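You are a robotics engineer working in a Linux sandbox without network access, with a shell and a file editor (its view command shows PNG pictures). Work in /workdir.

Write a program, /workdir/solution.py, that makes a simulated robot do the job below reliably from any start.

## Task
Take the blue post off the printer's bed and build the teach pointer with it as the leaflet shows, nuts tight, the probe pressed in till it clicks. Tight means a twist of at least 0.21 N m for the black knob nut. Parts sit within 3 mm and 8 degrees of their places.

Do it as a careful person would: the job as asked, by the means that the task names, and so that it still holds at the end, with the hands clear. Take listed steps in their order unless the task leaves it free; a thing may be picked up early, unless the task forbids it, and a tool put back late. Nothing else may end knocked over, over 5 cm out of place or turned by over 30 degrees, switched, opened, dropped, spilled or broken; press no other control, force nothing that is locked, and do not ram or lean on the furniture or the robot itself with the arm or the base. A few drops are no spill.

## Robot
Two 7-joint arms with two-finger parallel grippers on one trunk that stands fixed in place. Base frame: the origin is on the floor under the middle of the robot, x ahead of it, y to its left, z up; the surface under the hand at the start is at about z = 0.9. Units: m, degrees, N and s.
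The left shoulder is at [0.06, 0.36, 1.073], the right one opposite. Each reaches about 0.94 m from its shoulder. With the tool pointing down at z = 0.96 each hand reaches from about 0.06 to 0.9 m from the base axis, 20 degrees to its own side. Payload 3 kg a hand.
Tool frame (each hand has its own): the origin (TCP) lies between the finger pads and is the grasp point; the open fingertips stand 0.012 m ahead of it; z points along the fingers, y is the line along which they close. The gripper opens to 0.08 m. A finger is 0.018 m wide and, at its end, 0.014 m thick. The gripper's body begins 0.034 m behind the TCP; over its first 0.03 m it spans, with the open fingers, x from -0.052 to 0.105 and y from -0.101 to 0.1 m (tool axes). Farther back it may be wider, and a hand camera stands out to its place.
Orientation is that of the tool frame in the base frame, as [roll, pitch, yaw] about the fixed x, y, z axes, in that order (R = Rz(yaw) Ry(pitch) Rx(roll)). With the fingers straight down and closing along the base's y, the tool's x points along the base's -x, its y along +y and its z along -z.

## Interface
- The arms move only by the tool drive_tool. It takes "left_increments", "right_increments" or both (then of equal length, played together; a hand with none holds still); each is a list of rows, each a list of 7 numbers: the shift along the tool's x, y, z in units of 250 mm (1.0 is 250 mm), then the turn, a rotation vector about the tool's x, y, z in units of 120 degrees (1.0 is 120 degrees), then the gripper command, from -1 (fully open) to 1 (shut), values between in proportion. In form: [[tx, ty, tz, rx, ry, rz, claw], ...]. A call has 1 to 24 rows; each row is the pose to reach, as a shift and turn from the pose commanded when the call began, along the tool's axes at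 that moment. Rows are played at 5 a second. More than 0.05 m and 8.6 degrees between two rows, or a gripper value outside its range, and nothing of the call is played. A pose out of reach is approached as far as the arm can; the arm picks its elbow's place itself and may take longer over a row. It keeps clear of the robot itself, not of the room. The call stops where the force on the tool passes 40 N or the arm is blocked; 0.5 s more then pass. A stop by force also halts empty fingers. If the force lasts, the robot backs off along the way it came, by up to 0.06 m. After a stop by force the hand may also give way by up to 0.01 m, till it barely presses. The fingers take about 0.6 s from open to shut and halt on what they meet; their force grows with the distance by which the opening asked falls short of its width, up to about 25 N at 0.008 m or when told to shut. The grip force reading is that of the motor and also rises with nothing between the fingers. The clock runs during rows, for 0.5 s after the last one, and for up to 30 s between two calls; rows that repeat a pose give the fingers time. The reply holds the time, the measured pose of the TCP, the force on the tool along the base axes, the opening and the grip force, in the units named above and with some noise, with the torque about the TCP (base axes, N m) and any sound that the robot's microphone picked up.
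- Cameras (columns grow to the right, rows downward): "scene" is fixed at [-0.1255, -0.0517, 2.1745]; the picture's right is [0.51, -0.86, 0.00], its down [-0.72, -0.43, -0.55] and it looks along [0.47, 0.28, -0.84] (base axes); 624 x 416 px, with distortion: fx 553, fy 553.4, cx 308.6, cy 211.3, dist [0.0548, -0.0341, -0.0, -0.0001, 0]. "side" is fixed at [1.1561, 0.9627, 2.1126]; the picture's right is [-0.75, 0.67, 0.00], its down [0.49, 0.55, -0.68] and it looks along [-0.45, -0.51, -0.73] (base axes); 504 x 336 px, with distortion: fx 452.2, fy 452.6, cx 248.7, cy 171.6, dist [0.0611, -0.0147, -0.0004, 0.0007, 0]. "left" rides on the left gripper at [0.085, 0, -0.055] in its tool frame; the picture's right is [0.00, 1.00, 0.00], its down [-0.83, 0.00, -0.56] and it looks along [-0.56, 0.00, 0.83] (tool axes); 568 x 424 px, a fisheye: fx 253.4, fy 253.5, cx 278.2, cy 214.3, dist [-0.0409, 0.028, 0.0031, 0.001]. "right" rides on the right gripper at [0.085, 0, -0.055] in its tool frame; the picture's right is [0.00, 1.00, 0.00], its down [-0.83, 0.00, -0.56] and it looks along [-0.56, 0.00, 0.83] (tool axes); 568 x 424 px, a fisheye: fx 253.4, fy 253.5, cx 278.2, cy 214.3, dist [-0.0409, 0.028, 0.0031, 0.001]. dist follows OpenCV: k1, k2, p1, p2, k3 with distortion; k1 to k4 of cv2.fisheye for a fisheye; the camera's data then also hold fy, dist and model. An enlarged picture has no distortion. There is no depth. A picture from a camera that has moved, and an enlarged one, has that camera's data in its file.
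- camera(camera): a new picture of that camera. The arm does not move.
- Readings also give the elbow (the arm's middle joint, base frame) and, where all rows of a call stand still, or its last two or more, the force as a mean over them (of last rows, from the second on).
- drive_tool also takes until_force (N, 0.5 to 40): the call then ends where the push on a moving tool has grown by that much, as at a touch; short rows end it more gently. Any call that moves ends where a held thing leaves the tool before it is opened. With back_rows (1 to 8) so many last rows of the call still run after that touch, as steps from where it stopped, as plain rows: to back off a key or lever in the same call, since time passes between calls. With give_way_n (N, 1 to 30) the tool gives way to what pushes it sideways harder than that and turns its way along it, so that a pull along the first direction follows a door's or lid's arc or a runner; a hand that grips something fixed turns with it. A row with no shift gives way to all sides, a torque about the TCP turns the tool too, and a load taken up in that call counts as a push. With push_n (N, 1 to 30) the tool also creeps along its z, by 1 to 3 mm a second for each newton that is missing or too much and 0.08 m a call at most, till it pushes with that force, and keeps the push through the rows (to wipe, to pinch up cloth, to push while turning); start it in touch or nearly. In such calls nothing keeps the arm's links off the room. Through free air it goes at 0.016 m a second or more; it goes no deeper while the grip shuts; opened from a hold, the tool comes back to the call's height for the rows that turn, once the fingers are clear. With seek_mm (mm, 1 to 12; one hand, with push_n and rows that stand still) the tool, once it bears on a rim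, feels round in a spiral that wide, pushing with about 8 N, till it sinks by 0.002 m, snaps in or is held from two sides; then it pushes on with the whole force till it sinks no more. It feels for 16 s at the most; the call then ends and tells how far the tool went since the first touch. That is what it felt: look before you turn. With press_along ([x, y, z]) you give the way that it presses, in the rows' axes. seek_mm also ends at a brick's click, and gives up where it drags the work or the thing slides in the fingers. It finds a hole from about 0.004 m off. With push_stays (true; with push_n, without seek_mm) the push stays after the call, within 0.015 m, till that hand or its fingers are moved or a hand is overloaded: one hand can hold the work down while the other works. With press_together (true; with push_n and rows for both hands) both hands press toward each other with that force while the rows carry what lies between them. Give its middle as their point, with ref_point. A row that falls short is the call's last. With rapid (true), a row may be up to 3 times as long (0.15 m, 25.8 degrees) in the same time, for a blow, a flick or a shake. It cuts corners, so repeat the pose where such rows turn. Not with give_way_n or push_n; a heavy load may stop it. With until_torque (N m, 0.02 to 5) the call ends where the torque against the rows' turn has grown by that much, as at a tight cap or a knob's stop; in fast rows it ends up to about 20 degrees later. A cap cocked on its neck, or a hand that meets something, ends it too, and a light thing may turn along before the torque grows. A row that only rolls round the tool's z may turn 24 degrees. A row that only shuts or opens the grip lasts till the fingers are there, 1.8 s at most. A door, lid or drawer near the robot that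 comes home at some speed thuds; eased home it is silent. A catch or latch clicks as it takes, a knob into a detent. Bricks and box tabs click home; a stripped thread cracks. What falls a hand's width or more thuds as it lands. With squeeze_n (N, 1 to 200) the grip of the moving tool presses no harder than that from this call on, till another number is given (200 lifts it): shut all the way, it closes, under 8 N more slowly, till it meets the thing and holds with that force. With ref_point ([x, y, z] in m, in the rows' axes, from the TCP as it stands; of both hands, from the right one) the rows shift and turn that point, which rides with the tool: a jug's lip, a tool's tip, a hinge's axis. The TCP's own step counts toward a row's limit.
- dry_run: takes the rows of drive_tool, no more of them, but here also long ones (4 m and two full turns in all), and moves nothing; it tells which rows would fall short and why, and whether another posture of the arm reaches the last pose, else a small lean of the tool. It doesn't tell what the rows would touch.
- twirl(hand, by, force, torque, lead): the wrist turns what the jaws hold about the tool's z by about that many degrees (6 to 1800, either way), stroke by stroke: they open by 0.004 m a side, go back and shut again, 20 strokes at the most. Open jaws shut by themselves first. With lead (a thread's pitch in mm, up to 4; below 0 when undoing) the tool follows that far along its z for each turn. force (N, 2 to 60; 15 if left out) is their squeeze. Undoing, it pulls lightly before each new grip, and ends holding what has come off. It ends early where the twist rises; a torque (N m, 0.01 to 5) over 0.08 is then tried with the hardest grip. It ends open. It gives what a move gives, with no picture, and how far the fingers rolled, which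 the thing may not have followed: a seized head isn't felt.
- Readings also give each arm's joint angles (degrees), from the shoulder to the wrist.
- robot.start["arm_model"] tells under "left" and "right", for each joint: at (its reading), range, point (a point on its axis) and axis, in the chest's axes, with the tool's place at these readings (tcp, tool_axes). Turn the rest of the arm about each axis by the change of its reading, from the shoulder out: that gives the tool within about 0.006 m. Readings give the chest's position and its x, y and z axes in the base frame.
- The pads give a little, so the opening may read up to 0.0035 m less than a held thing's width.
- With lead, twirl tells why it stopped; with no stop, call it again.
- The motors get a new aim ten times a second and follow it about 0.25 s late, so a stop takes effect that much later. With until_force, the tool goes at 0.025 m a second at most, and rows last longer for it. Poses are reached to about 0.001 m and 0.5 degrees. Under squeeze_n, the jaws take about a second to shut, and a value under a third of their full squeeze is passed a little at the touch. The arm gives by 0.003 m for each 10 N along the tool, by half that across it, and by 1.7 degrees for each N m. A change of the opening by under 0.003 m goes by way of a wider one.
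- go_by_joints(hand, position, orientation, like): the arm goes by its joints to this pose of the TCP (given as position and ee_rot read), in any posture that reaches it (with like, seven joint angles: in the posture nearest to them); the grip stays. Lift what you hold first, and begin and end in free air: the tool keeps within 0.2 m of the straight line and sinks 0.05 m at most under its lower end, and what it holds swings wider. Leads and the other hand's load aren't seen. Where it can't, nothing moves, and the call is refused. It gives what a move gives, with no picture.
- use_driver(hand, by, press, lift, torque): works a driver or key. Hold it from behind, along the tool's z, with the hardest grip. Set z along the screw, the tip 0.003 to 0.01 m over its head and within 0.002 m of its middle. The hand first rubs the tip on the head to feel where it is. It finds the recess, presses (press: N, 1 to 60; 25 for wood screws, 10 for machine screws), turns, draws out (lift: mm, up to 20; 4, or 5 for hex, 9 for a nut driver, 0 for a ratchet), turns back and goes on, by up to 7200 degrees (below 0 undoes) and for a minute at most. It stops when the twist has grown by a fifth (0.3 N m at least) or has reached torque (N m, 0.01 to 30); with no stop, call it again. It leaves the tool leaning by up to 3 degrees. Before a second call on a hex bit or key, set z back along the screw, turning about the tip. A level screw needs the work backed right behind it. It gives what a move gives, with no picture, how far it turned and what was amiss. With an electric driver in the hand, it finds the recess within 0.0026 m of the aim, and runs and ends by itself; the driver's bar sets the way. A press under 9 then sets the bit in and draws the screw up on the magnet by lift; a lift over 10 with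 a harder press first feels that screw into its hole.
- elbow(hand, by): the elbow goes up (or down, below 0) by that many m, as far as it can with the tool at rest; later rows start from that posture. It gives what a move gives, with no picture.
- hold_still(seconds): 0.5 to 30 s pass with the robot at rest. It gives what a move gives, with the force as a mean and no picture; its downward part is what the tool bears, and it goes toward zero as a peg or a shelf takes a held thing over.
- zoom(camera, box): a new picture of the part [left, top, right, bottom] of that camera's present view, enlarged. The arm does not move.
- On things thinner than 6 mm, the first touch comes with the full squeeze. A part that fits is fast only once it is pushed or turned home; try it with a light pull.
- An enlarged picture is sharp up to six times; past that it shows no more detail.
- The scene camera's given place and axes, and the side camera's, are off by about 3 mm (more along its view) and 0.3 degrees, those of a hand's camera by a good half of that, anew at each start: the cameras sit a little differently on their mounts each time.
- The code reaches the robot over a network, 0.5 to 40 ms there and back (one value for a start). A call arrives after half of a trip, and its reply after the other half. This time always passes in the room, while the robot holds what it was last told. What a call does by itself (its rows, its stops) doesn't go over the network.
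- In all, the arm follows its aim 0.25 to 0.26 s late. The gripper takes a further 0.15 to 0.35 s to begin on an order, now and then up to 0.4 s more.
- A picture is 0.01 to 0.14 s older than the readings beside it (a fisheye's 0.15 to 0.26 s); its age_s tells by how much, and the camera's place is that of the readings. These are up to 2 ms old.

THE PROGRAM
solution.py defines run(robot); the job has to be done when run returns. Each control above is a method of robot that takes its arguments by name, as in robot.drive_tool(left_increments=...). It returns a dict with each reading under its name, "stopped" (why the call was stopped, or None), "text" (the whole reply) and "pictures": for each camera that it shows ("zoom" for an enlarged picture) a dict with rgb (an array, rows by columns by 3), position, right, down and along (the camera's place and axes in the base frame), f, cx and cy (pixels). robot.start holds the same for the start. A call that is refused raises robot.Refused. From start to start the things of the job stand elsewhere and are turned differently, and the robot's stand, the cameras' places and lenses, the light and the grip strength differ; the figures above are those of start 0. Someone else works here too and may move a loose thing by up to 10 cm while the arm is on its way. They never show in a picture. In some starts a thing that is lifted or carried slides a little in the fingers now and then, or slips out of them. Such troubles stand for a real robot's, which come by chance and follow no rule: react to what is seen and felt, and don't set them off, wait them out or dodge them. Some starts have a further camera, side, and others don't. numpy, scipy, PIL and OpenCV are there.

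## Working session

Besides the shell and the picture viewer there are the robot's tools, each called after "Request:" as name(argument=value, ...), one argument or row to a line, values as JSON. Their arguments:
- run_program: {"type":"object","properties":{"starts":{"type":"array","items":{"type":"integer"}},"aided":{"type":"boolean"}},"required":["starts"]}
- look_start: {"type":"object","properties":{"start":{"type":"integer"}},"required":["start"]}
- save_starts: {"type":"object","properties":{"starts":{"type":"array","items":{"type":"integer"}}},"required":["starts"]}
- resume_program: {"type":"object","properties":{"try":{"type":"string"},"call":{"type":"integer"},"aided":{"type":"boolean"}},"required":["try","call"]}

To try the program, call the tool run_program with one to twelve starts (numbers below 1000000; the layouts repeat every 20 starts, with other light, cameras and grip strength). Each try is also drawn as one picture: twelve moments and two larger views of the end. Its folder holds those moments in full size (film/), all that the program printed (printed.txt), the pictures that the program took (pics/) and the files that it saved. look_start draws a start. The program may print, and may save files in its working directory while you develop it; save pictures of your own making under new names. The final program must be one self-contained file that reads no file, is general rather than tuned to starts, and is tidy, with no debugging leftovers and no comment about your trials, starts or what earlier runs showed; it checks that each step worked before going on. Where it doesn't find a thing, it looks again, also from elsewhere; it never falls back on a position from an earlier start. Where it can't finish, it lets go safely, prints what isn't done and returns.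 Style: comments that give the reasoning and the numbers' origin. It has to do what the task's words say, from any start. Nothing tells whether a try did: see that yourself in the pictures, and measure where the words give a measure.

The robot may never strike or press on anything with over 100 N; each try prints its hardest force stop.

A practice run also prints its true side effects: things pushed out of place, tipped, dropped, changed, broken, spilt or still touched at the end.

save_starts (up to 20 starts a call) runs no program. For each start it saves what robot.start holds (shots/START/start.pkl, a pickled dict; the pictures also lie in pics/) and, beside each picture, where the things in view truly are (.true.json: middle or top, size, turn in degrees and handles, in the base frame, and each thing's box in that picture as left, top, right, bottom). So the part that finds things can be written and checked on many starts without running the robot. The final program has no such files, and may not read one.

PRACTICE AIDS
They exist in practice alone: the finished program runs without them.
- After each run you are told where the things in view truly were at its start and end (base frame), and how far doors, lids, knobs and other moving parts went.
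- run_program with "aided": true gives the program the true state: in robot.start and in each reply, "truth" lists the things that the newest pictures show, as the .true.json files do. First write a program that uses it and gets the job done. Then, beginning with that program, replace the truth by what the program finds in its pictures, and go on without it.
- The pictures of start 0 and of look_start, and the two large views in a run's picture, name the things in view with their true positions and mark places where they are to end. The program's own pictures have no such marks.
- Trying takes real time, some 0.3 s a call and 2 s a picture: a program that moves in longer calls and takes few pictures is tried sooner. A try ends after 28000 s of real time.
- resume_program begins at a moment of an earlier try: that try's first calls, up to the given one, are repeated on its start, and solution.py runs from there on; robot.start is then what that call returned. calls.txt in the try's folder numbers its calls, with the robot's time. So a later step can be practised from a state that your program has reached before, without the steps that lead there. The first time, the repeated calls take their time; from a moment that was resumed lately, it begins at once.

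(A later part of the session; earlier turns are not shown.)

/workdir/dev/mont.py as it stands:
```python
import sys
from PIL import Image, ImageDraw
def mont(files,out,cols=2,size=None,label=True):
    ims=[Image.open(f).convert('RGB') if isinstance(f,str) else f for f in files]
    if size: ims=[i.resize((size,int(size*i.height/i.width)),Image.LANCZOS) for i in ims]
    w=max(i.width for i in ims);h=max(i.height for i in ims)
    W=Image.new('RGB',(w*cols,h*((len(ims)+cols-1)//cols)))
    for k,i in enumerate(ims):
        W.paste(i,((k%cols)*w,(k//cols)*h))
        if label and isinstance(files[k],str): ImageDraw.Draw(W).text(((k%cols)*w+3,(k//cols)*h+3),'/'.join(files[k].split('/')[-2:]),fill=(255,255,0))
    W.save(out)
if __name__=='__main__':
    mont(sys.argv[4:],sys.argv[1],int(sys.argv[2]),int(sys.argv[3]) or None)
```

```bash
cd /workdir; ls; ls dev src runs; cat src/10_geom.py src/20_parts.py
```

```text
dev
pics
runs
shots
solution.py
src
start0
dev:
dbg.py
dv.py
exp.py
lib0.py
lib1.py
m2.py
m3.py
m4.py
m_stand.py
mk.sh
mont.py

runs:
002_start4
003_start4
004_start4
005_start4
006_start4

src:
10_geom.py
20_parts.py
30_vision.py
40_arm.py
import cv2
import numpy as np
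from scipy.spatial.transform import Rotation

MM = 0.001
UP = np.array([0.0, 0.0, 1.0])


# ---------------------------------------------------------------- frames

def turn(axis, degrees):
    return Rotation.from_euler(axis, degrees, degrees=True).as_matrix()


def from_rotvec(radians):
    return Rotation.from_rotvec(radians).as_matrix()


def unit(v):
    v = np.asarray(v, float)
    return v / np.maximum(np.linalg.norm(v, axis=-1, keepdims=True), 1e-12)


def wrap(degrees, period=360.0):
    return (degrees + period / 2) % period - period / 2


def heading(v):
    return float(np.degrees(np.arctan2(v[1], v[0])))


def angle_between(a, b):
    return float(np.degrees(np.arccos(np.clip(unit(a) @ unit(b), -1, 1))))


def swing(a, b):
    """The smallest rotation that takes direction a to direction b."""
    return from_rotvec(unit(np.cross(a, b)) * np.radians(angle_between(a, b)))


class Pose:
    """A rigid placement. a * b chains two of them; a(points) carries points out of a's frame."""

    def __init__(self, p=(0, 0, 0), R=np.eye(3)):
        self.p = np.array(p, float)
        self.R = np.array(R, float)

    def __mul__(self, other):
        return Pose(self(other.p), self.R @ other.R)

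    def __call__(self, points):
        return np.asarray(points, float) @ self.R.T + self.p

    def inv(self):
        return Pose(-self.R.T @ self.p, self.R.T)

    def shifted(self, by):
        return Pose(self.p + by, self.R)

    def raised(self, by):
        return self.shifted(by * UP)

    def nudged(self, step):
        """Moved by a small shift and rotation vector along its own axes."""
        return self * Pose(step[:3], from_rotvec(step[3:]))

    def step_to(self, other):
        rel = self.inv() * other
        return np.r_[rel.p, Rotation.from_matrix(rel.R).as_rotvec()]

    @property
    def axis(self):
        return self.R[:, 2]

    @property
    def yaw(self):
        return heading(swing(self.axis, UP) @ self.R[:, 0])

    @property
    def tilt(self):
        return angle_between(self.axis, UP)


def upright(p, yaw=0.0):
    return Pose(p, turn('z', yaw))


# ---------------------------------------------------------------- solids

def ring(radius, count, at=(0, 0), phase=0.0):
    a = np.radians(phase) + np.arange(count) * 2 * np.pi / count
    return np.c_[at[0] + radius * np.cos(a), at[1] + radius * np.sin(a)]


def along_segments(starts, ends, spacing):
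    """Points and directions spread over straight edges, off their very ends."""
    points, directions = [np.zeros((0, 3))], [np.zeros((0, 3))]
    for a, b in zip(starts, ends):
        count = max(1, int(np.linalg.norm(b - a) / spacing))
        points.append(a + np.outer((np.arange(count) + 0.5) / count, b - a))
        directions.append(np.tile(unit(b - a), (count, 1)))
    return np.vstack(points), np.vstack(directions)


class Piece:
    """A body made from a flat section, which is kept as a raster to test points against."""
    CELL = 0.2 * MM
    SPACING = 1.5 * MM

    def rasterise(self, outline, holes=()):
        self.corner = outline.min(0) - 4 * self.CELL
        columns, rows = ((outline.max(0) - self.corner) / self.CELL).astype(int) + 5
        raster = np.zeros((rows, columns), np.uint8)
        for polygon, value in [(outline, 1)] + [(hole, 0) for hole in holes]:
            cv2.fillPoly(raster, [np.round((polygon - self.corner) / self.CELL).astype(np.int32)], value)
        # Shaved a little, so that an edge does not hide itself.
        self.raster = cv2.erode(raster, np.ones((5, 5), np.uint8)).astype(bool)

    def in_section(self, u, v):
        rows, columns = self.raster.shape
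        i = np.clip(np.round((u - self.corner[0]) / self.CELL), 0, columns - 1).astype(int)
        j = np.clip(np.round((v - self.corner[1]) / self.CELL), 0, rows - 1).astype(int)
        return self.raster[j, i]


class Lathe(Piece):
    """A turned body. profile: (radius, height) in mm; a third entry of 0 marks a rim too soft to show."""

    def __init__(self, profile, at=(0, 0)):
        self.at = np.array([at[0], at[1], 0.0]) * MM
        self.profile = np.array([p[:2] for p in profile], float) * MM
        self.rims = [rz for rz, p in zip(self.profile, profile) if rz[0] > 0.5 * MM and len(p) == 2]
        section = self.profile.copy()
        section[section[:, 0] == 0, 0] = -1 * MM
        self.rasterise(section)
        radius, (low, high) = self.profile[:, 0].max(), np.percentile(self.profile[:, 1], [0, 100])
        self.box = self.at + np.array([[-radius, -radius, low], [radius, radius, high]])

    def inside(self, points):
        q = points - self.at
        return self.in_section(np.hypot(q[..., 0], q[..., 1]), q[..., 2])

    def edges(self, eye):
        points, directions = [], []
        for radius, z in self.rims:
            circle = ring(1.0, int(np.clip(2 * np.pi * radius / self.SPACING, 16, 90)))
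            points.append(np.c_[circle * radius, np.full(len(circle), z)])
            directions.append(np.c_[-circle[:, 1], circle[:, 0], np.zeros(len(circle))])
        # The outline of each cone or cylinder: where its surface normal is square to the line of sight.
        eye = eye - self.at
        reach, bearing = np.hypot(eye[0], eye[1]), np.arctan2(eye[1], eye[0])
        starts, ends = [], []
        for (r0, z0), (r1, z1) in zip(self.profile[:-1], self.profile[1:]):
            if z1 - z0 < 2 * MM:
                continue
            cosine = (r0 + (r1 - r0) / (z1 - z0) * (eye[2] - z0)) / max(reach, 1e-9)
            if abs(cosine) < 0.98:
                for a in (bearing + np.arccos(cosine), bearing - np.arccos(cosine)):
                    starts.append(np.array([r0 * np.cos(a), r0 * np.sin(a), z0]))
                    ends.append(np.array([r1 * np.cos(a), r1 * np.sin(a), z1]))
        sides = along_segments(starts, ends, self.SPACING)
        return np.vstack(points + [sides[0]]) + self.at, np.vstack(directions + [sides[1]])


class Prism(Piece):
    """An outline with holes (mm), drawn up between two heights. Only the named faces' edges are used."""

    def __init__(self, outline, low, high, holes=(), faces=('top', 'bottom')):
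        loops = [np.array(loop, float) * MM for loop in [outline, *holes]]
        self.low, self.high = low * MM, high * MM
        self.rasterise(loops[0], loops[1:])
        self.box = np.array([[*loops[0].min(0), self.low], [*loops[0].max(0), self.high]])
        heights = [{'top': self.high, 'bottom': self.low}[face] for face in faces]
        starts = [np.r_[corner, z] for z in heights for loop in loops for corner in loop]
        ends = [np.r_[corner, z] for z in heights for loop in loops for corner in np.roll(loop, -1, 0)]
        self.lines = along_segments(starts, ends, self.SPACING)

    def inside(self, points):
        z = points[..., 2]
        return (z > self.low + 0.3 * MM) & (z < self.high - 0.3 * MM) & self.in_section(points[..., 0], points[..., 1])

    def edges(self, eye):
        return self.lines


class Solid:
    """Pieces joined into one thing. Its frame has z along its axis and the origin under its foot."""

    def __init__(self, *pieces):
        self.pieces = pieces
        boxes = np.array([piece.box for piece in pieces])
        self.box = np.array([boxes[:, 0].min(0), boxes[:, 1].max(0)])
        self.middle = self.box.mean(0)
        self.height = self.box[1, 2]
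        self.corners = np.array([[self.box[i, 0], self.box[j, 1], self.box[k, 2]]
                                 for i in (0, 1) for j in (0, 1) for k in (0, 1)])

    def edges(self, eye):
        found = [piece.edges(eye) for piece in self.pieces]
        return np.vstack([f[0] for f in found]), np.vstack([f[1] for f in found])

    def hides(self, points, eye):
        """Which of the points this solid hides from the eye (all in its own frame)."""
        hidden = np.zeros(len(points), bool)
        rays = eye - points
        rays[np.abs(rays) < 1e-9] = 1e-9
        for piece in self.pieces:
            crossings = (piece.box[:, None] - points) / rays
            enter = np.maximum(crossings.min(0).max(1), 0)
            leave = np.minimum(crossings.max(0).min(1), 1)
            i = np.flatnonzero((leave > enter) & ~hidden)
            t = enter[i, None] + (leave - enter)[i, None] * np.linspace(0, 1, 40) ** 1.5
            hidden[i] = piece.inside(points[i, None] + t[..., None] * rays[i, None]).any(1)
        return hidden


# ---------------------------------------------------------------- the kit
# Sizes in mm, measured on the parts with the hand cameras. Built up, every part has yaw 0 in the
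# stand's frame, whose y runs through the two studs.

STUD_Y = 58.65
FLANGE_TOP, PILLAR_TOP, STUD_TOP = 24.2, 67.6, 84.8
PIN_CIRCLE, PIN_BEARING = 24.9, 181.0
KEY_AT = (-2.0, 0.55)               # the triangular key is off centre, so the adapter fits one way only


def rectangle(half_x, half_y):
    return [(-half_x, -half_y), (half_x, -half_y), (half_x, half_y), (-half_x, half_y)]


def yoke_outline(waist=29.45, end=12.3):
    """The band round the middle eye and the two stud eyes."""
    a = np.arccos((waist - end) / STUD_Y)
    arcs = [(STUD_Y, end, -a, a), (0, waist, a, np.pi - a),
            (-STUD_Y, end, np.pi - a, np.pi + a), (0, waist, np.pi + a, 2 * np.pi - a)]
    return [(-radius * np.sin(t), y + radius * np.cos(t))
            for y, radius, first, last in arcs for t in np.linspace(first, last, 12)]


STAND = Solid(
    Prism(rectangle(44.9, 72), 0, 12.5, faces=('top',)),
    Lathe([(0, 12.5), (31.4, 12.5, 0), (31.4, FLANGE_TOP - 0.6, 0), (30.85, FLANGE_TOP), (0, FLANGE_TOP)]),
    Prism(ring(16, 3, KEY_AT, PIN_BEARING), FLANGE_TOP, 31, faces=()),
    *[Lathe([(0, 12.5), (6.95, 12.5, 0), (6.95, PILLAR_TOP), (2.87, PILLAR_TOP, 0), (2.87, STUD_TOP - 1, 0),
             (1.95, STUD_TOP), (0, STUD_TOP)], at=(0, y)) for y in (-STUD_Y, STUD_Y)])
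ADAPTER = Solid(
    Prism(ring(30, 72), 0, 11.5, holes=[ring(17, 3, KEY_AT, PIN_BEARING)]),
    *[Lathe([(0, 11.5), (2.8, 11.5, 0), (2.8, 19.9, 0), (1.5, 21.4), (0, 21.4)], at=pin)
      for pin in ring(PIN_CIRCLE, 3, phase=PIN_BEARING)])
POST_FOOT, POST_NECK = (31.9, 10.7), (15.9, 51.4)
POST = Solid(Lathe([(0, 0), (31.9, 0), (*POST_FOOT, 0), (*POST_NECK, 0), (15.9, 134.3), (12.4, 137.9), (0, 137.9)]))
YOKE = Solid(Prism(yoke_outline(), 0, 10, holes=[ring(25.35, 60), ring(3.4, 14, (0, STUD_Y)), ring(3.4, 14, (0, -STUD_Y))]))
NUT = Solid(Lathe([(3, 0, 0), (8.3, 0), (8.3, 8.3, 0), (13.8, 8.3), (13.8, 18.3, 0), (13.1, 18.9), (4.1, 18.9),
                   (3, 17.9, 0)]))
COLLAR = Solid(Lathe([(21, 0, 0), (27.4, 0), (27.4, 11.8), (23.2, 11.8, 0), (23.2, 50.9, 0), (21.6, 51.9),
                      (17.6, 51.9), (16.6, 50.9, 0), (16.6, 11, 0), (21, 11, 0)]))
CAP = Solid(Lathe([(16.5, 0, 0), (19.8, 0, 0), (20.75, 1), (20.75, 22.5), (20, 23, 0), (20.2, 27, 0), (18, 29),
                   (9.1, 29), (9.1, 38.2, 0), (8.35, 39.2), (5.1, 39.2), (4.3, 38.2), (4.3, 26, 0), (0, 26),
                   (0, 22), (16.5, 22, 0)]))
PROBE = Solid(Lathe([(0, 0), (4, 0, 0), (4, 8, 0), (6.55, 8, 0), (6.55, 35.6), (0.6, 52.5, 0), (0, 52.5)]))
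PROBE_CUP = Solid(Lathe([(4.5, 0, 0), (11.15, 0), (11.15, 7.8), (4.5, 7.8, 0)]))
GUARD = Solid(Lathe([(0, 0), (10.05, 0), (10.05, 44.7), (8.55, 46.2), (0, 46.2)]))
```

```bash
cd /workdir; cat src/30_vision.py src/40_arm.py dev/dbg.py dev/exp.py dev/mk.sh
```

```text
# ---------------------------------------------------------------- the hand, as boxes in the tool frame

def hand_boxes(opening):
    """[low corner, high corner] of fingers, body, cable box, camera, its stalk and the wrist."""
    w = opening / 2 / MM
    finger = [[(-9.5, w, -9), (9.5, w + 14.5, 12)], [(-10.5, w + 3, -22), (10.5, w + 22, -9)],
              [(-12, w + 3, -34), (12, w + 28, -22)]]
    mirrored = [[(low[0], -high[1], low[2]), (high[0], -low[1], high[2])] for low, high in finger]
    rest = [[(-21, -102, -100), (21, 102, -34)], [(-53, -32, -92), (-21, 32, -50)],
            [(70, -20, -88), (106, 20, -48)], [(21, -8, -104), (75, 8, -68)], [(-48, -48, -260), (48, 48, -96)]]
    return np.array(finger + mirrored + rest, float) * MM


def hand_hides(points, eye, opening):
    """Which points the fingers or the gripper's body hide from the eye (all in the tool frame)."""
    boxes = hand_boxes(opening)[:7]
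    rays = eye - points
    rays[np.abs(rays) < 1e-9] = 1e-9
    crossings = (boxes[:, :, None] - points) / rays
    enter, leave = crossings.min(1).max(2), crossings.max(1).min(2)
    return ((leave > np.maximum(enter, 0)) & (enter < 1)).any(0)


# ---------------------------------------------------------------- pictures

class View:
    """A hand camera's picture. Its place is the tool's reading times the arm's (calibrated) mount."""

    def __init__(self, picture, arm):
        self.picture, self.arm = picture, arm
        self.tool, self.opening = arm.pose, arm.opening
        self.rgb = np.asarray(picture['rgb'])
        self.size = np.array(self.rgb.shape[1::-1])
        # The square root evens out the contrast of dark and bright things.
        self.image = cv2.GaussianBlur(16 * np.sqrt(self.rgb.astype(np.float32)), (0, 0), 1.0)
        self.responses = {}

    @property
    def eye(self):
        return self.tool(self.arm.mount.p)

    def project(self, points, mount=None):
        return to_pixels(self.picture, (self.tool * (mount or self.arm.mount)).inv()(points))

    def pixels_per_metre(self, point):
        return self.picture['f'] / np.linalg.norm(point - self.eye)

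    def shows(self, points):
        """Which points are in the picture and not behind the hand."""
        in_tool = self.tool.inv()(points)
        ahead = unit(self.arm.mount.inv()(in_tool))[:, 2] > 0.45
        uv = self.project(points)
        framed = ((uv > 4) & (uv < self.size - 5)).all(1)
        return ahead & framed & ~hand_hides(in_tool, self.arm.mount.p, self.opening)

    def sample(self, image, uv):
        flat = np.asarray(uv, np.float32).reshape(-1, 2)
        padded = np.zeros((-(-len(flat) // 1024) * 1024 or 1024, 2), np.float32)
        padded[:len(flat)] = flat
        values = cv2.remap(image, padded.reshape(-1, 1024, 2), None, cv2.INTER_LINEAR, borderMode=cv2.BORDER_REPLICATE)
        return values.reshape(len(padded), -1)[:len(flat)].reshape(*uv.shape[:-1], -1)

    def outline(self, solid, pose, others=()):
        """The solid's visible edge points (own frame), their pixels and their normals in the picture."""
        eye = pose.inv()(self.eye)
        points, directions = solid.edges(eye)
        keep = self.shows(pose(points))
        points, directions = points[keep], directions[keep]
        keep = ~solid.hides(points, eye)
        for other, place in others:
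            keep &= ~other.hides(place.inv()(pose(points)), place.inv()(self.eye))
        points, directions = points[keep], directions[keep]
        uv = self.project(pose(points))
        along = unit(self.project(pose(points + 0.1 * MM * directions)) - uv)
        return points, uv, np.c_[-along[:, 1], along[:, 0]]

    def nearest_edges(self, uv, normals, reach):
        """How far along each normal (pixels, within reach) the likeliest edge lies, and its strength."""
        steps = np.arange(-reach - 1, reach + 1.01, 0.5)
        along = np.c_[-normals[:, 1], normals[:, 0]]
        lines = uv[:, None] + steps[:, None] * normals[:, None]
        profile = sum(self.sample(self.image, lines + k * along[:, None]) for k in (-2, 0, 2)) / 3
        slope = np.linalg.norm(profile[:, 2:] - profile[:, :-2], axis=2)
        before, here, after, steps = slope[:, :-2], slope[:, 1:-1], slope[:, 2:], steps[2:-2]
        merit = np.where((here > before) & (here >= after), np.sqrt(here) * np.exp(-0.5 * (steps / (0.6 * reach)) ** 2), 0)
        best = np.arange(len(uv)), merit.argmax(1)
        bend = np.minimum(before[best] - 2 * here[best] + after[best], -1e-6)
        offsets = steps[best[1]] + np.clip(0.25 * (before[best] - after[best]) / bend, -0.25, 0.25)
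        return offsets, np.where(merit[best] > 0, here[best], 0)

    def response(self, blur):
        """For 12 edge directions: how clearly such an edge passes each pixel (0 to 1), blurred by that much."""
        blur = max(1, int(round(blur)))
        if blur not in self.responses:
            gx, gy = (cv2.Sobel(self.image, cv2.CV_32F, dx, 1 - dx, scale=0.125) for dx in (1, 0))
            xx, yy, xy = (gx * gx).sum(2), (gy * gy).sum(2), (gx * gy).sum(2)
            strength = np.hypot(xx - yy, 2 * xy)
            strength /= strength + WEAK_EDGE ** 2
            direction = 0.5 * np.arctan2(2 * xy, xx - yy)
            spread = cv2.getStructuringElement(cv2.MORPH_ELLIPSE, (blur | 1, blur | 1))
            self.responses[blur] = np.array([
                cv2.GaussianBlur(cv2.dilate(strength * np.cos(direction - k * np.pi / 12) ** 16, spread), (0, 0), blur / 2)
                for k in range(12)], np.float32)
        return self.responses[blur]


WEAK_EDGE = 2.0                     # grey levels a pixel; the grain of a smoothed picture stays below it


def to_pixels(picture, points):
    """Pixels of points given along the camera's right, down and viewing axes."""
    flat = points[..., :2]
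    if picture.get('model') == 'fisheye':
        theta = np.arctan2(np.linalg.norm(flat, axis=-1), points[..., 2])
        bent = theta * np.polyval([*picture['dist'][3::-1], 1], theta ** 2)
        flat = unit(flat) * bent[..., None]
    else:
        flat = flat / np.maximum(points[..., 2:], 1e-4)
    return flat * [picture['f'], picture.get('fy', picture['f'])] + [picture['cx'], picture['cy']]


# ---------------------------------------------------------------- fitting a solid to pictures

def spread(x=0.0, y=0.0, z=0.0, tip=0.0, yaw=0.0):
    """How unsure a pose is along its own axes (mm) and about them (degrees)."""
    return np.r_[np.array([x, y, z]) * MM, np.radians([tip, tip, yaw])]


def sweep(views, solid, pose, reach, step, yaws=(0,), others=()):
    """Try the solid at every level shift within reach, and at each yaw. Gives (score, pose), best first."""
    line = np.arange(-round(reach / step), round(reach / step) + 1) * step
    shifts = np.array([(x, y) for x in line for y in line])
    results = []
    for yaw in yaws:
        start = Pose(pose.p, turn('z', yaw) @ pose.R)
        total, count = np.zeros(len(shifts)), 0
        for view in views:
            points, uv, normals = view.outline(solid, start, others)
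            thin = slice(None, None, len(points) // 250 + 1)
            points, uv, normals = start(points[thin]), uv[thin], normals[thin]
            slopes = np.array([(view.project(points + d * MM) - uv) / MM for d in np.eye(3)[:2]])
            moved = np.round(uv + np.einsum('sd,dnc->snc', shifts, slopes)).astype(int)
            moved = np.clip(moved, 0, view.size - 1)
            bins = np.round(np.arctan2(normals[:, 1], normals[:, 0]) * 12 / np.pi).astype(int) % 12
            response = view.response(step * view.pixels_per_metre(pose.p))
            total += response[bins, moved[..., 1], moved[..., 0]].sum(1)
            count += len(points)
        best = total.argmax()
        results.append((total[best] / max(count, 40), start.shifted(np.r_[shifts[best], 0])))
    return sorted(results, key=lambda result: -result[0])


def fit(views, solid, pose, unsure, reach=2 * MM, others=(), mount_unsure=None):
    """Pull the solid's edges onto those in the pictures. Gives the pose and the share of edges that match.

    With mount_unsure, the mount of the camera that took the pictures is corrected along with the pose.
    """
    arm, first, first_mount = views[0].arm, pose, views[0].arm.mount
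    unsure = np.r_[unsure, np.zeros(6) if mount_unsure is None else mount_unsure]
    free = np.flatnonzero(unsure)
    nudges = np.eye(12)[free] * 1e-6
    share = 0.0
    for reach in np.r_[np.geomspace(reach, 0.5 * MM, 6), 0.4 * MM, 0.4 * MM]:
        slopes, gaps, trust, matched = [], [], [], []
        for view in views:
            points, uv, normals = view.outline(solid, pose, others)
            if len(points) < 8:
                continue
            scale = view.pixels_per_metre(pose(solid.middle))
            offsets, strength = view.nearest_edges(uv, normals, max(2.0, reach * scale))
            moved = np.array([view.project(pose.nudged(n[:6])(points), arm.mount.nudged(n[6:])) for n in nudges])
            slopes.append(((moved - uv) * normals).sum(2).T / 1e-6 / scale)
            gaps.append(offsets / scale)
            trust.append(np.where(strength > WEAK_EDGE / 2, strength / (strength + WEAK_EDGE), 0))
            matched.append((strength > WEAK_EDGE / 2) & (np.abs(offsets) < max(1.0, 0.3 * MM * scale)))
        if not gaps:
            return pose, 0.0
        slopes, gaps, trust = np.vstack(slopes), np.concatenate(gaps), np.concatenate(trust)
        share = float(np.concatenate(matched).mean())
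        gone = np.r_[first.step_to(pose), first_mount.step_to(arm.mount)][free]
        step = np.zeros(len(free))
        for _ in range(8):
            # Neighbouring edge points err together, so each counts as no better than 1 mm.
            weighted = slopes.T * trust / (1 + ((gaps - slopes @ step) / (reach / 3)) ** 2) / MM ** 2
            step = np.linalg.solve(weighted @ slopes + np.diag(unsure[free] ** -2.0),
                                   weighted @ gaps - gone / unsure[free] ** 2)
        full = np.zeros(12)
        full[free] = step
        pose, arm.mount = pose.nudged(full[:6]), arm.mount.nudged(full[6:])
    return pose, share


# ---------------------------------------------------------------- an arm

FINGERS_DOWN = np.array([[-1.0, 0, 0], [0, 1, 0], [0, 0, -1]])
WIDEST = 80 * MM


class Trouble(Exception):
    """A step did not work out."""


def tool_pose(p, yaw=0.0, lean=0.0):
    """Fingers down, the camera looking toward yaw; lean swings the fingertips that way too."""
    return Pose(p, turn('z', yaw) @ turn('y', -lean) @ FINGERS_DOWN)


class Arm:
    def __init__(self, robot, side):
        self.robot, self.side = robot, side
        self.sign = 1 if side == 'left' else -1
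        self.reply = robot.start
        self.claw = -1.0
        self.lens = robot.start['pictures'][side]
        axes = np.c_[self.lens['right'], self.lens['down'], self.lens['along']]
        self.mount = self.pose.inv() * Pose(self.lens['position'], Rotation.from_matrix(axes).as_matrix())
        self.sounds = []

    def reading(self, name):
        return self.reply[f'{self.side}_{name}']

    @property
    def pose(self):
        return Pose(self.reading('position'), Rotation.from_euler('xyz', self.reading('ee_rot'), degrees=True).as_matrix())

    @property
    def opening(self):
        return self.reading('gripper_width')

    @property
    def force(self):
        return np.array(self.reading('wrist_force'))

    def yaw_of(self, pose):
        """The tool's yaw, unwrapped over the range that this arm's last joint can turn through."""
        middle = -80 * self.sign
        return middle + wrap(heading(pose.R[:, 1]) - 90 - middle)

    def note(self, reply):
        self.reply = reply
        return reply

    def rows(self, start, poses):
        steps = [start.step_to(pose) for pose in poses]
        return [[*map(float, step[:3] / 0.25), *map(float, np.degrees(step[3:]) / 120), float(self.claw)] for step in steps]

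    def play(self, poses, **options):
        """Run through the poses. Rows count from the measured pose, which closes the loop call by call."""
        start = self.pose
        for i in range(0, len(poses), 24):
            self.note(self.robot.drive_tool(**{f'{self.side}_increments': self.rows(start, poses[i:i + 24])}, **options))
            if self.reply['stopped']:
                break
            start = poses[i:i + 24][-1]
        return self.reply['stopped']

    def line(self, start, end, pace=35 * MM, spin=7.5):
        """Poses from start to end, at most pace and spin apart. The yaw never winds the wrong way round."""
        yaw0, yaw1 = self.yaw_of(start), self.yaw_of(end)
        rest = turn('z', -yaw0) @ start.R
        change = Rotation.from_matrix(rest.T @ turn('z', -yaw1) @ end.R).as_rotvec()
        count = int(np.ceil(max(np.linalg.norm(end.p - start.p) / pace,
                                (np.degrees(np.linalg.norm(change)) + abs(yaw1 - yaw0)) / spin, 1)))
        return [Pose(start.p + f * (end.p - start.p), turn('z', yaw0 + f * (yaw1 - yaw0)) @ rest @ from_rotvec(f * change))
                for f in np.arange(1, count + 1) / count]

    def miss(self, target):
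        step = self.pose.step_to(target)
        return np.linalg.norm(step[:3]), np.degrees(np.linalg.norm(step[3:]))

    def move(self, *targets, pace=35 * MM, **options):
        """Through free air. Raises Trouble where the arm is stopped or stays away from the last target."""
        poses = [pose for a, b in zip([self.pose, *targets], targets) for pose in self.line(a, b, pace)]
        for _ in range(3):
            if self.play(poses + poses[-1:], **options):
                raise Trouble(f'the {self.side} arm was stopped: {self.reply["stopped"]}')
            distance, angle = self.miss(targets[-1])
            if distance < 6 * MM and angle < 2:
                return
            poses = self.line(self.pose, targets[-1], pace)
        raise Trouble(f'the {self.side} arm does not reach {np.round(targets[-1].p, 3)}')

    def settle(self, target, within=0.4 * MM, tries=8):
        """The joints stick and slip by about 1 mm, so small corrections are repeated till one lands."""
        for _ in range(tries):
            step = self.pose.step_to(target)
            off = target.p - self.pose.p
            if np.hypot(*off[:2]) < within and abs(off[2]) < 3 * within and np.linalg.norm(step[3:]) < np.radians(0.35):
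                return
            self.play([self.pose.nudged(0.8 * step)] * 2)

    def set_opening(self, width, **options):
        self.claw = float(np.clip(1 - 2 * width / WIDEST, -1, 1))
        self.play([self.pose] * 2, **options)

    def wait(self, seconds=0.5):
        self.note(self.robot.hold_still(seconds=seconds))

    def look(self):
        return View(self.robot.camera(camera=self.side)['pictures'][self.side], self)

    def zoom(self, points, margin=8 * MM):
        """An enlarged picture that frames the points."""
        seen = (self.pose * self.mount).inv()(np.atleast_2d(points))
        uv = to_pixels(self.lens, seen)
        size = np.array(self.lens['rgb'].shape[1::-1])
        half = np.ptp(uv, axis=0).max() / 2 + margin * self.lens['f'] / np.linalg.norm(seen, axis=1).min()
        half = np.clip(half, size[0] / 12, 0.45 * size[1])     # sharp up to six times
        middle = np.clip((uv.min(0) + uv.max(0)) / 2, half, size - 1 - half)
        box = [int(v) for v in np.r_[middle - half, middle + half]]
        return View(self.robot.zoom(camera=self.side, box=box)['pictures']['zoom'], self)

    def viewpoint(self, target, distance, yaw, elevation, lean=None):
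        """The tool pose from which the camera sees target at that distance, heading and angle below level."""
        if lean is None:
            lean = 68 - elevation       # target 12 degrees off the picture's middle, away from the fingers
        R = tool_pose((0, 0, 0), yaw, lean).R
        sight = turn('z', yaw) @ turn('y', elevation) @ [1, 0, 0]
        return Pose(target - distance * sight - R @ self.mount.p, R)


# ---- development aids
import pickle
from PIL import Image
np.set_printoptions(precision=2,suppress=True,linewidth=220)
COUNT=[0]
def show(view,name,items=(),others=()):
    im=view.rgb.copy()
    for (solid,pose),col in zip(items,[(255,0,255),(0,255,255),(0,255,0),(255,255,0)]*5):
        for u in view.outline(solid,pose,[o for o in list(items)+list(others) if o[0] is not solid])[1]:
            cv2.circle(im,(int(u[0]*16),int(u[1]*16)),12,col,-1,cv2.LINE_AA,4)
    COUNT[0]+=1
    Image.fromarray(im).save(f'v{COUNT[0]:03d}_{name}.png')
    pickle.dump(dict(picture=view.picture,tool=(view.tool.p,view.tool.R),opening=view.opening,mount=(view.arm.mount.p,view.arm.mount.R),side=view.arm.side,poses=[(p.p,p.R) for s,p in items]),open(f'v{COUNT[0]:03d}_{name}.pkl','wb'))
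def ps(P): return f'{P.p*1000} yaw {P.yaw:.2f} tilt {P.tilt:.2f}'
def rep(a,tag=''):
    l=a.reply
    extra=[x for x in l['text'].split('\n') if not x.startswith(('left','right','chest','clock'))]
    print(a.side[0],tag,f"t={l['clock']}",a.pose.p*1000,'F',a.force,'T',a.reading('torque'),'w',a.opening,a.reading('grasp_force'),np.round(a.reading('joint angles')).astype(int),' | '.join(extra)[:400])
def truth(r,name): return [t for t in r['truth'] if t['name']==name]
def tpose(t,solid):
    return upright([*t['centre'][:2],t['foot_top_z'][0]],t['yaw']+90)
def tprint(r,*names):
    for n in names:
        for t in truth(r,n): print('   TRUE',n,t['centre'],t['yaw'],t['tilt'],t['foot_top_z'])
def calibrate0(arm,guess):
    views=[]
    T=guess([0,0,.04])
    for yaw,el in [(0,50),(-50,85),(-120,60)]:
        arm.move(arm.viewpoint(T,.24,yaw*arm.sign,el)); arm.wait()
        views.append(arm.zoom(guess(STAND.corners)))
    m0=arm.mount
    p=guess
    for i in range(2):
        p,q=fit(views,STAND,p,spread(5,5,.05,0,2),reach=5*MM,mount_unsure=spread(3,3,3,.3,.3))
    print('stand',ps(p),q,'mount',arm.mount.p*1000,np.degrees(m0.step_to(arm.mount)[3:]))
    print('MOUNT',arm.side,repr(list(map(float,np.r_[arm.mount.p,Rotation.from_matrix(arm.mount.R).as_rotvec()].round(6)))))
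    for v in views: show(v,'stand',[(STAND,p)])
    return p
def run(robot):
    L,R=Arm(robot,'left'),Arm(robot,'right')
    L.move(tool_pose([0.35,0.5,1.35])); R.wait()
    stand=upright([.55,.03,.904])
    R.move(tool_pose([0.45,-0.1,1.25]))
    calibrate0(R,stand)
    R.move(tool_pose([0.35,-0.5,1.3])); L.wait()
    L.move(tool_pose([0.45,0.15,1.25]))
    stand=calibrate0(L,stand)
    ad=tpose(truth(robot.start,'pin adapter')[0],ADAPTER)
    yaw=-60+ad.yaw
    L.move(tool_pose(ad.p+[0,0,.09],yaw)); L.wait()
    v=L.zoom(ad(ADAPTER.corners)); ad,q=fit([v],ADAPTER,ad,spread(3,3,0,0,5)); print('adapter',ps(ad),q); show(v,'ad',[(ADAPTER,ad)])
    G=tool_pose(ad.p+[0,0,.0135],yaw)
    L.move(G.raised(.015),pace=.015); L.settle(G.raised(.015)); rep(L)
    L.play(L.line(L.pose,G,.005)+[G],until_force=6); rep(L,'down')
    L.set_opening(0); rep(L,'shut')
    held=L.pose.inv()*ad
    L.move(G.raised(.09),pace=.015); L.wait(); rep(L,'up')
    v=L.zoom((L.pose*held)(ADAPTER.corners)); p,q=fit([v],ADAPTER,L.pose*held,spread(2,2,1,3,3)); show(v,'held',[(ADAPTER,p)])
    h2=L.pose.inv()*p; print('held change',held.step_to(h2)*[1e3,1e3,1e3,57,57,57],q); held=h2
    seat=stand*Pose([0,0,FLANGE_TOP*MM])
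    T=seat*held.inv()
    L.move(T.raised(.07)); L.move(T.raised(.012),pace=.015); L.wait(); rep(L)
    v=L.zoom(np.vstack([stand(STAND.corners)])); 
    s2,q=fit([v],STAND,stand,spread(2,2,0,0,1),others=[(ADAPTER,L.pose*held)]); print('stand again',ps(s2),q); show(v,'over',[(STAND,s2),(ADAPTER,L.pose*held)])
    for i in range(8):
        t=T.raised(.010); st=L.pose.step_to(t); print(' err',(L.pose.p-t.p)*1000,np.degrees(st[3:]))
        if np.hypot(*st[:2])<.0003 and abs(st[2])<.002: break
        L.play([L.pose.nudged(.8*st)]*2)
    L.play(L.line(L.pose,T.raised(-.003),.002),until_force=6); rep(L,'in'); print((L.pose.p-T.p)*1000)
    L.set_opening(.07); rep(L)
    L.move(T.raised(.1),pace=.015)
    v=L.zoom(stand(STAND.corners)); p,q=fit([v],ADAPTER,seat,spread(2,2,3,3,3),others=[(STAND,stand)]); print('adapter',ps(p),q); show(v,'done',[(ADAPTER,p)])
    tprint(robot.camera(camera='left'),'pin adapter','flange stand')
#!/bin/bash
cd /workdir; cat src/10_geom.py src/20_parts.py src/30_vision.py src/40_arm.py dev/dbg.py dev/exp.py > solution.py; python3 -c "exec(open('solution.py').read())"
```

```bash
cd /workdir; ls start0/pics runs/005_start4 runs/004_start4 runs/003_start4 runs/002_start4 | head -250 | tr '\n' ' '; cat runs/006_start4/calls.txt | tail -30
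```

```text
runs/002_start4: ad.pkl ad.png calls.txt cap.pkl cap.png film film.png fix.pkl fix.png leaf.pkl leaf.png leaf0.pkl leaf0.png leaf1.pkl leaf1.png leaf2.pkl leaf2.png leaf3.pkl leaf3.png leafz.pkl leafz.png mat.pkl mat.png pics printed.txt solution.py yoke.pkl yoke.png  runs/003_start4: calls.txt collar.pkl collar.png collar2.pkl collar2.png collar2_full.pkl collar2_full.png collar3.pkl collar3.png collar3_full.pkl collar3_full.png collar_full.pkl collar_full.png film film.png guard.pkl guard.png guard3.pkl guard3.png guard3_full.pkl guard3_full.png guard_full.pkl guard_full.png leaf.pkl leaf.png leaf0.pkl leaf0.png leaf1.pkl leaf1.png leaf2.pkl leaf2.png leaf3.pkl leaf3.png leaf4.pkl leaf4.png leaf5.pkl leaf5.png leaf6.pkl leaf6.png leaf7.pkl leaf7.png leaf8.pkl leaf8.png nut.pkl nut.png nut3.pkl nut3.png nut3_full.pkl nut3_full.png nut_full.pkl nut_full.png pics post1.pkl post1.png post1_full.pkl post1_full.png post1a.pkl post1a.png post1a_full.pkl post1a_full.png post1b.pkl post1b.png post1b_full.pkl post1b_full.png post2.pkl post2.png post2_full.pkl post2_full.png printed.txt probe.pkl probe.png probe3.pkl probe3.png probe3_full.pkl probe3_full.png probe_full.pkl probe_full.png solution.py  runs/004_start4: adapter0.pkl adapter0.png adapter1.pkl adapter1.png adapter2.pkl adapter2.png adapter3.pkl adapter3.png calls.txt cap0.pkl cap0.png cap1.pkl cap1.png cap2.pkl cap2.png cap3.pkl cap3.png collar0.pkl collar0.png collar1.pkl collar1.png collar2.pkl collar2.png collar3.pkl collar3.png film film.png guard0.pkl guard0.png guard1.pkl guard1.png guard2.pkl guard2.png guard3.pkl guard3.png nut0.pkl nut0.png nut1.pkl nut1.png nut2.pkl nut2.png nut3.pkl nut3.png pics post0.pkl post0.png post1.pkl post1.png post2.pkl post2.png post3.pkl post3.png postb0.pkl postb0.png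 postb1.pkl postb1.png postb2.pkl postb2.png postb3.pkl postb3.png printed.txt probe0.pkl probe0.png probe1.pkl probe1.png probe2.pkl probe2.png probe3.pkl probe3.png solution.py standL0.pkl standL0.png standL1.pkl standL1.png standL2.pkl standL2.png standL3.pkl standL3.png standL4.pkl standL4.png standL5.pkl standL5.png standL6.pkl standL6.png standL7.pkl standL7.png standL8.pkl standL8.png standR0.pkl standR0.png standR1.pkl standR1.png standR2.pkl standR2.png standR3.pkl standR3.png standR4.pkl standR4.png standR5.pkl standR5.png yoke0.pkl yoke0.png yoke1.pkl yoke1.png yoke2.pkl yoke2.png yoke3.pkl yoke3.png  runs/005_start4: adapter0.pkl adapter0.png adapter1.pkl adapter1.png adapter2.pkl adapter2.png adapter3.pkl adapter3.png calls.txt cap0.pkl cap0.png cap1.pkl cap1.png cap2.pkl cap2.png cap3.pkl cap3.png film film.png fing0.pkl fing0.png fing1.pkl fing1.png fing2.pkl fing2.png hand0.pkl hand0.png hand1.pkl hand1.png 25 38.5 s zoom
26 42.4 s drive_tool
27 43.5 s hold_still
28 43.5 s zoom
29 45.5 s drive_tool
30 46.4 s drive_tool
31 47.3 s drive_tool
32 48.2 s drive_tool
33 49.2 s drive_tool
34 50.1 s drive_tool
35 51.5 s drive_tool
36 53.5 s drive_tool
37 55.4 s drive_tool
38 56.5 s hold_still
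39 56.5 s zoom
40 59.4 s drive_tool
41 61.9 s drive_tool
42 62.9 s hold_still
43 63.0 s zoom
44 64.1 s drive_tool
45 65.0 s drive_tool
46 66.0 s drive_tool
47 66.9 s drive_tool
48 67.8 s drive_tool
49 68.8 s drive_tool
50 70.4 s drive_tool
51 71.6 s drive_tool
52 73.7 s drive_tool
53 73.7 s zoom
54 74.0 s camera
```

View /workdir/start0/pics/000_side.png

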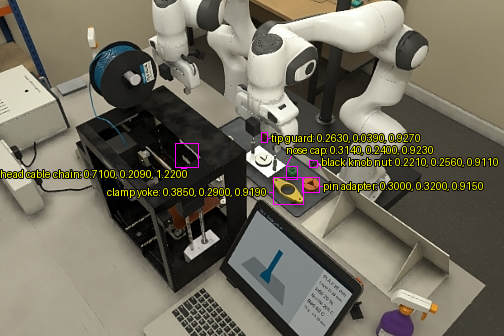

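View /workdir/runs/003_start4/leaf.png

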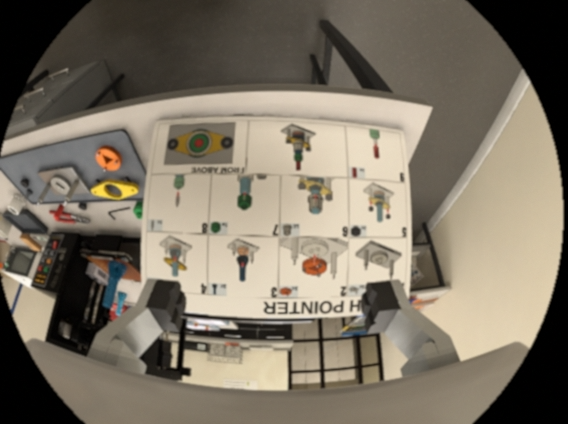

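```bash
cd /workdir; python3 dev/mont.py /tmp/m.png 3 568 runs/003_start4/post1_full.png runs/003_start4/post1a_full.png runs/003_start4/post1b_full.png runs/003_start4/post2_full.png runs/003_start4/post1.png runs/003_start4/post2.png; cat shots/4/pics/*left*.true.json 2>/dev/null | head -50; ls shots/4 shots/4/pics
```

```text
{"time_s": 0.0, "things": [{"name": "blue printed part", "centre": [0.848, 0.067, 1.058], "size": [0.063, 0.063, 0.138], "yaw": 113.0, "tilt": 0, "foot_top_z": [0.989, 1.127], "box": [136, 269, 168, 300]}, {"name": "pin adapter", "centre": [0.5, 0.22, 0.915], "size": [0.058, 0.058, 0.022], "yaw": -70.0, "tilt": 0, "foot_top_z": [0.904, 0.926], "box": [188, 63, 232, 105]}, {"name": "clamp yoke", "centre": [0.585, 0.19, 0.919], "size": [0.139, 0.057, 0.01], "yaw": -90.0, "tilt": 0, "foot_top_z": [0.914, 0.924], "box": [154, 117, 239, 160]}, {"name": "grip collar", "centre": [0.614, -0.286, 0.926], "size": [0.054, 0.053, 0.052], "yaw": 23.0, "tilt": 0, "foot_top_z": [0.9, 0.952], "box": [12, 159, 41, 191]}, {"name": "nose cap", "centre": [0.665, 0.231, 0.919], "size": [0.041, 0.04, 0.039], "yaw": -56.0, "tilt": 0, "foot_top_z": [0.9, 0.939], "box": [212, 167, 238, 195]}, {"name": "tip guard", "centre": [0.661, -0.086, 0.923], "size": [0.02, 0.02, 0.046], "yaw": -178.0, "tilt": 0, "foot_top_z": [0.9, 0.946], "box": [74, 178, 93, 198]}, {"name": "black knob nut", "centre": [0.535, -0.142, 0.913], "size": [0.028, 0.027, 0.019], "yaw": 68.0, "tilt": 0, "foot_top_z": [0.904, 0.923], "box": [44, 126, 59, 144]}, {"name": "black knob nut", "centre": [0.649, 0.03, 0.911], "size": [0.028, 0.027, 0.019], "yaw": 139.0, "tilt": 12, "foot_top_z": [0.897, 0.924], "box": [118, 171, 133, 186]}, {"name": "steel probe", "centre": [0.58, -0.175, 0.93], "size": [0.013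, 0.013, 0.052], "yaw": -90.0, "tilt": 0, "foot_top_z": [0.904, 0.956], "box": [36, 153, 52, 165]}, {"name": "print key", "centre": [0.795, -0.212, 1.061], "handles": [[0.791, -0.212, 1.061]], "moves": "slides", "axis": [1.0, 0.01, 0.0], "now": -0.0, "shut_open": [0.0, 0.003], "box": [36, 270, 46, 279]}, {"name": "stop key", "centre": [0.796, -0.249, 1.061], "handles": [[0.792, -0.249, 1.061]], "moves": "slides", "axis": [1.0, 0.01, 0.0], "now": -0.0, "shut_open": [0.0, 0.003], "box": [28, 268, 37, 277]}, {"name": "pointer leaflet", "centre": [0.539, 0.561, 1.033], "size": [0.42, 0.193, 0.265], "yaw": -93.0, "tilt": 0, "foot_top_z": [0.9, 1.165], "box": [291, 38, 566, 260]}, {"name": "heat key", "centre": [0.795, -0.212, 1.03], "handles": [[0.791, -0.212, 1.03]], "moves": "slides", "axis": [1.0, 0.01, 0.0], "now": -0.0, "shut_open": [0.0, 0.003], "box": [44, 261, 52, 269]}, {"name": "printed gear", "centre": [0.7, 0.4, 0.908], "size": [0.048, 0.048, 0.016], "yaw": -90.0, "tilt": 0, "foot_top_z": [0.9, 0.916], "box": [309, 185, 318, 209]}, {"name": "feed key", "centre": [0.796, -0.249, 1.03], "handles": [[0.792, -0.249, 1.03]], "moves": "slides", "axis": [1.0, 0.01, 0.0], "now": -0.0, "shut_open": [0.0, 0.003], "box": [35, 260, 44, 267]}, {"name": "printed test cube", "centre": [0.735, 0.31, 0.91], "size": [0.02, 0.02, 0.02], "yaw": 21.0, "tilt": 0, "foot_top_z": [0.9, 0.92], "box": [265, 205, 279, 222]}]}shots/4:
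pics
start.pkl

shots/4/pics:
000_left.json
000_left.png
000_left.true.json
000_right.json
000_right.png
000_right.true.json
000_scene.json
000_scene.png
000_scene.true.json
000_side.json
000_side.png
000_side.true.json
```

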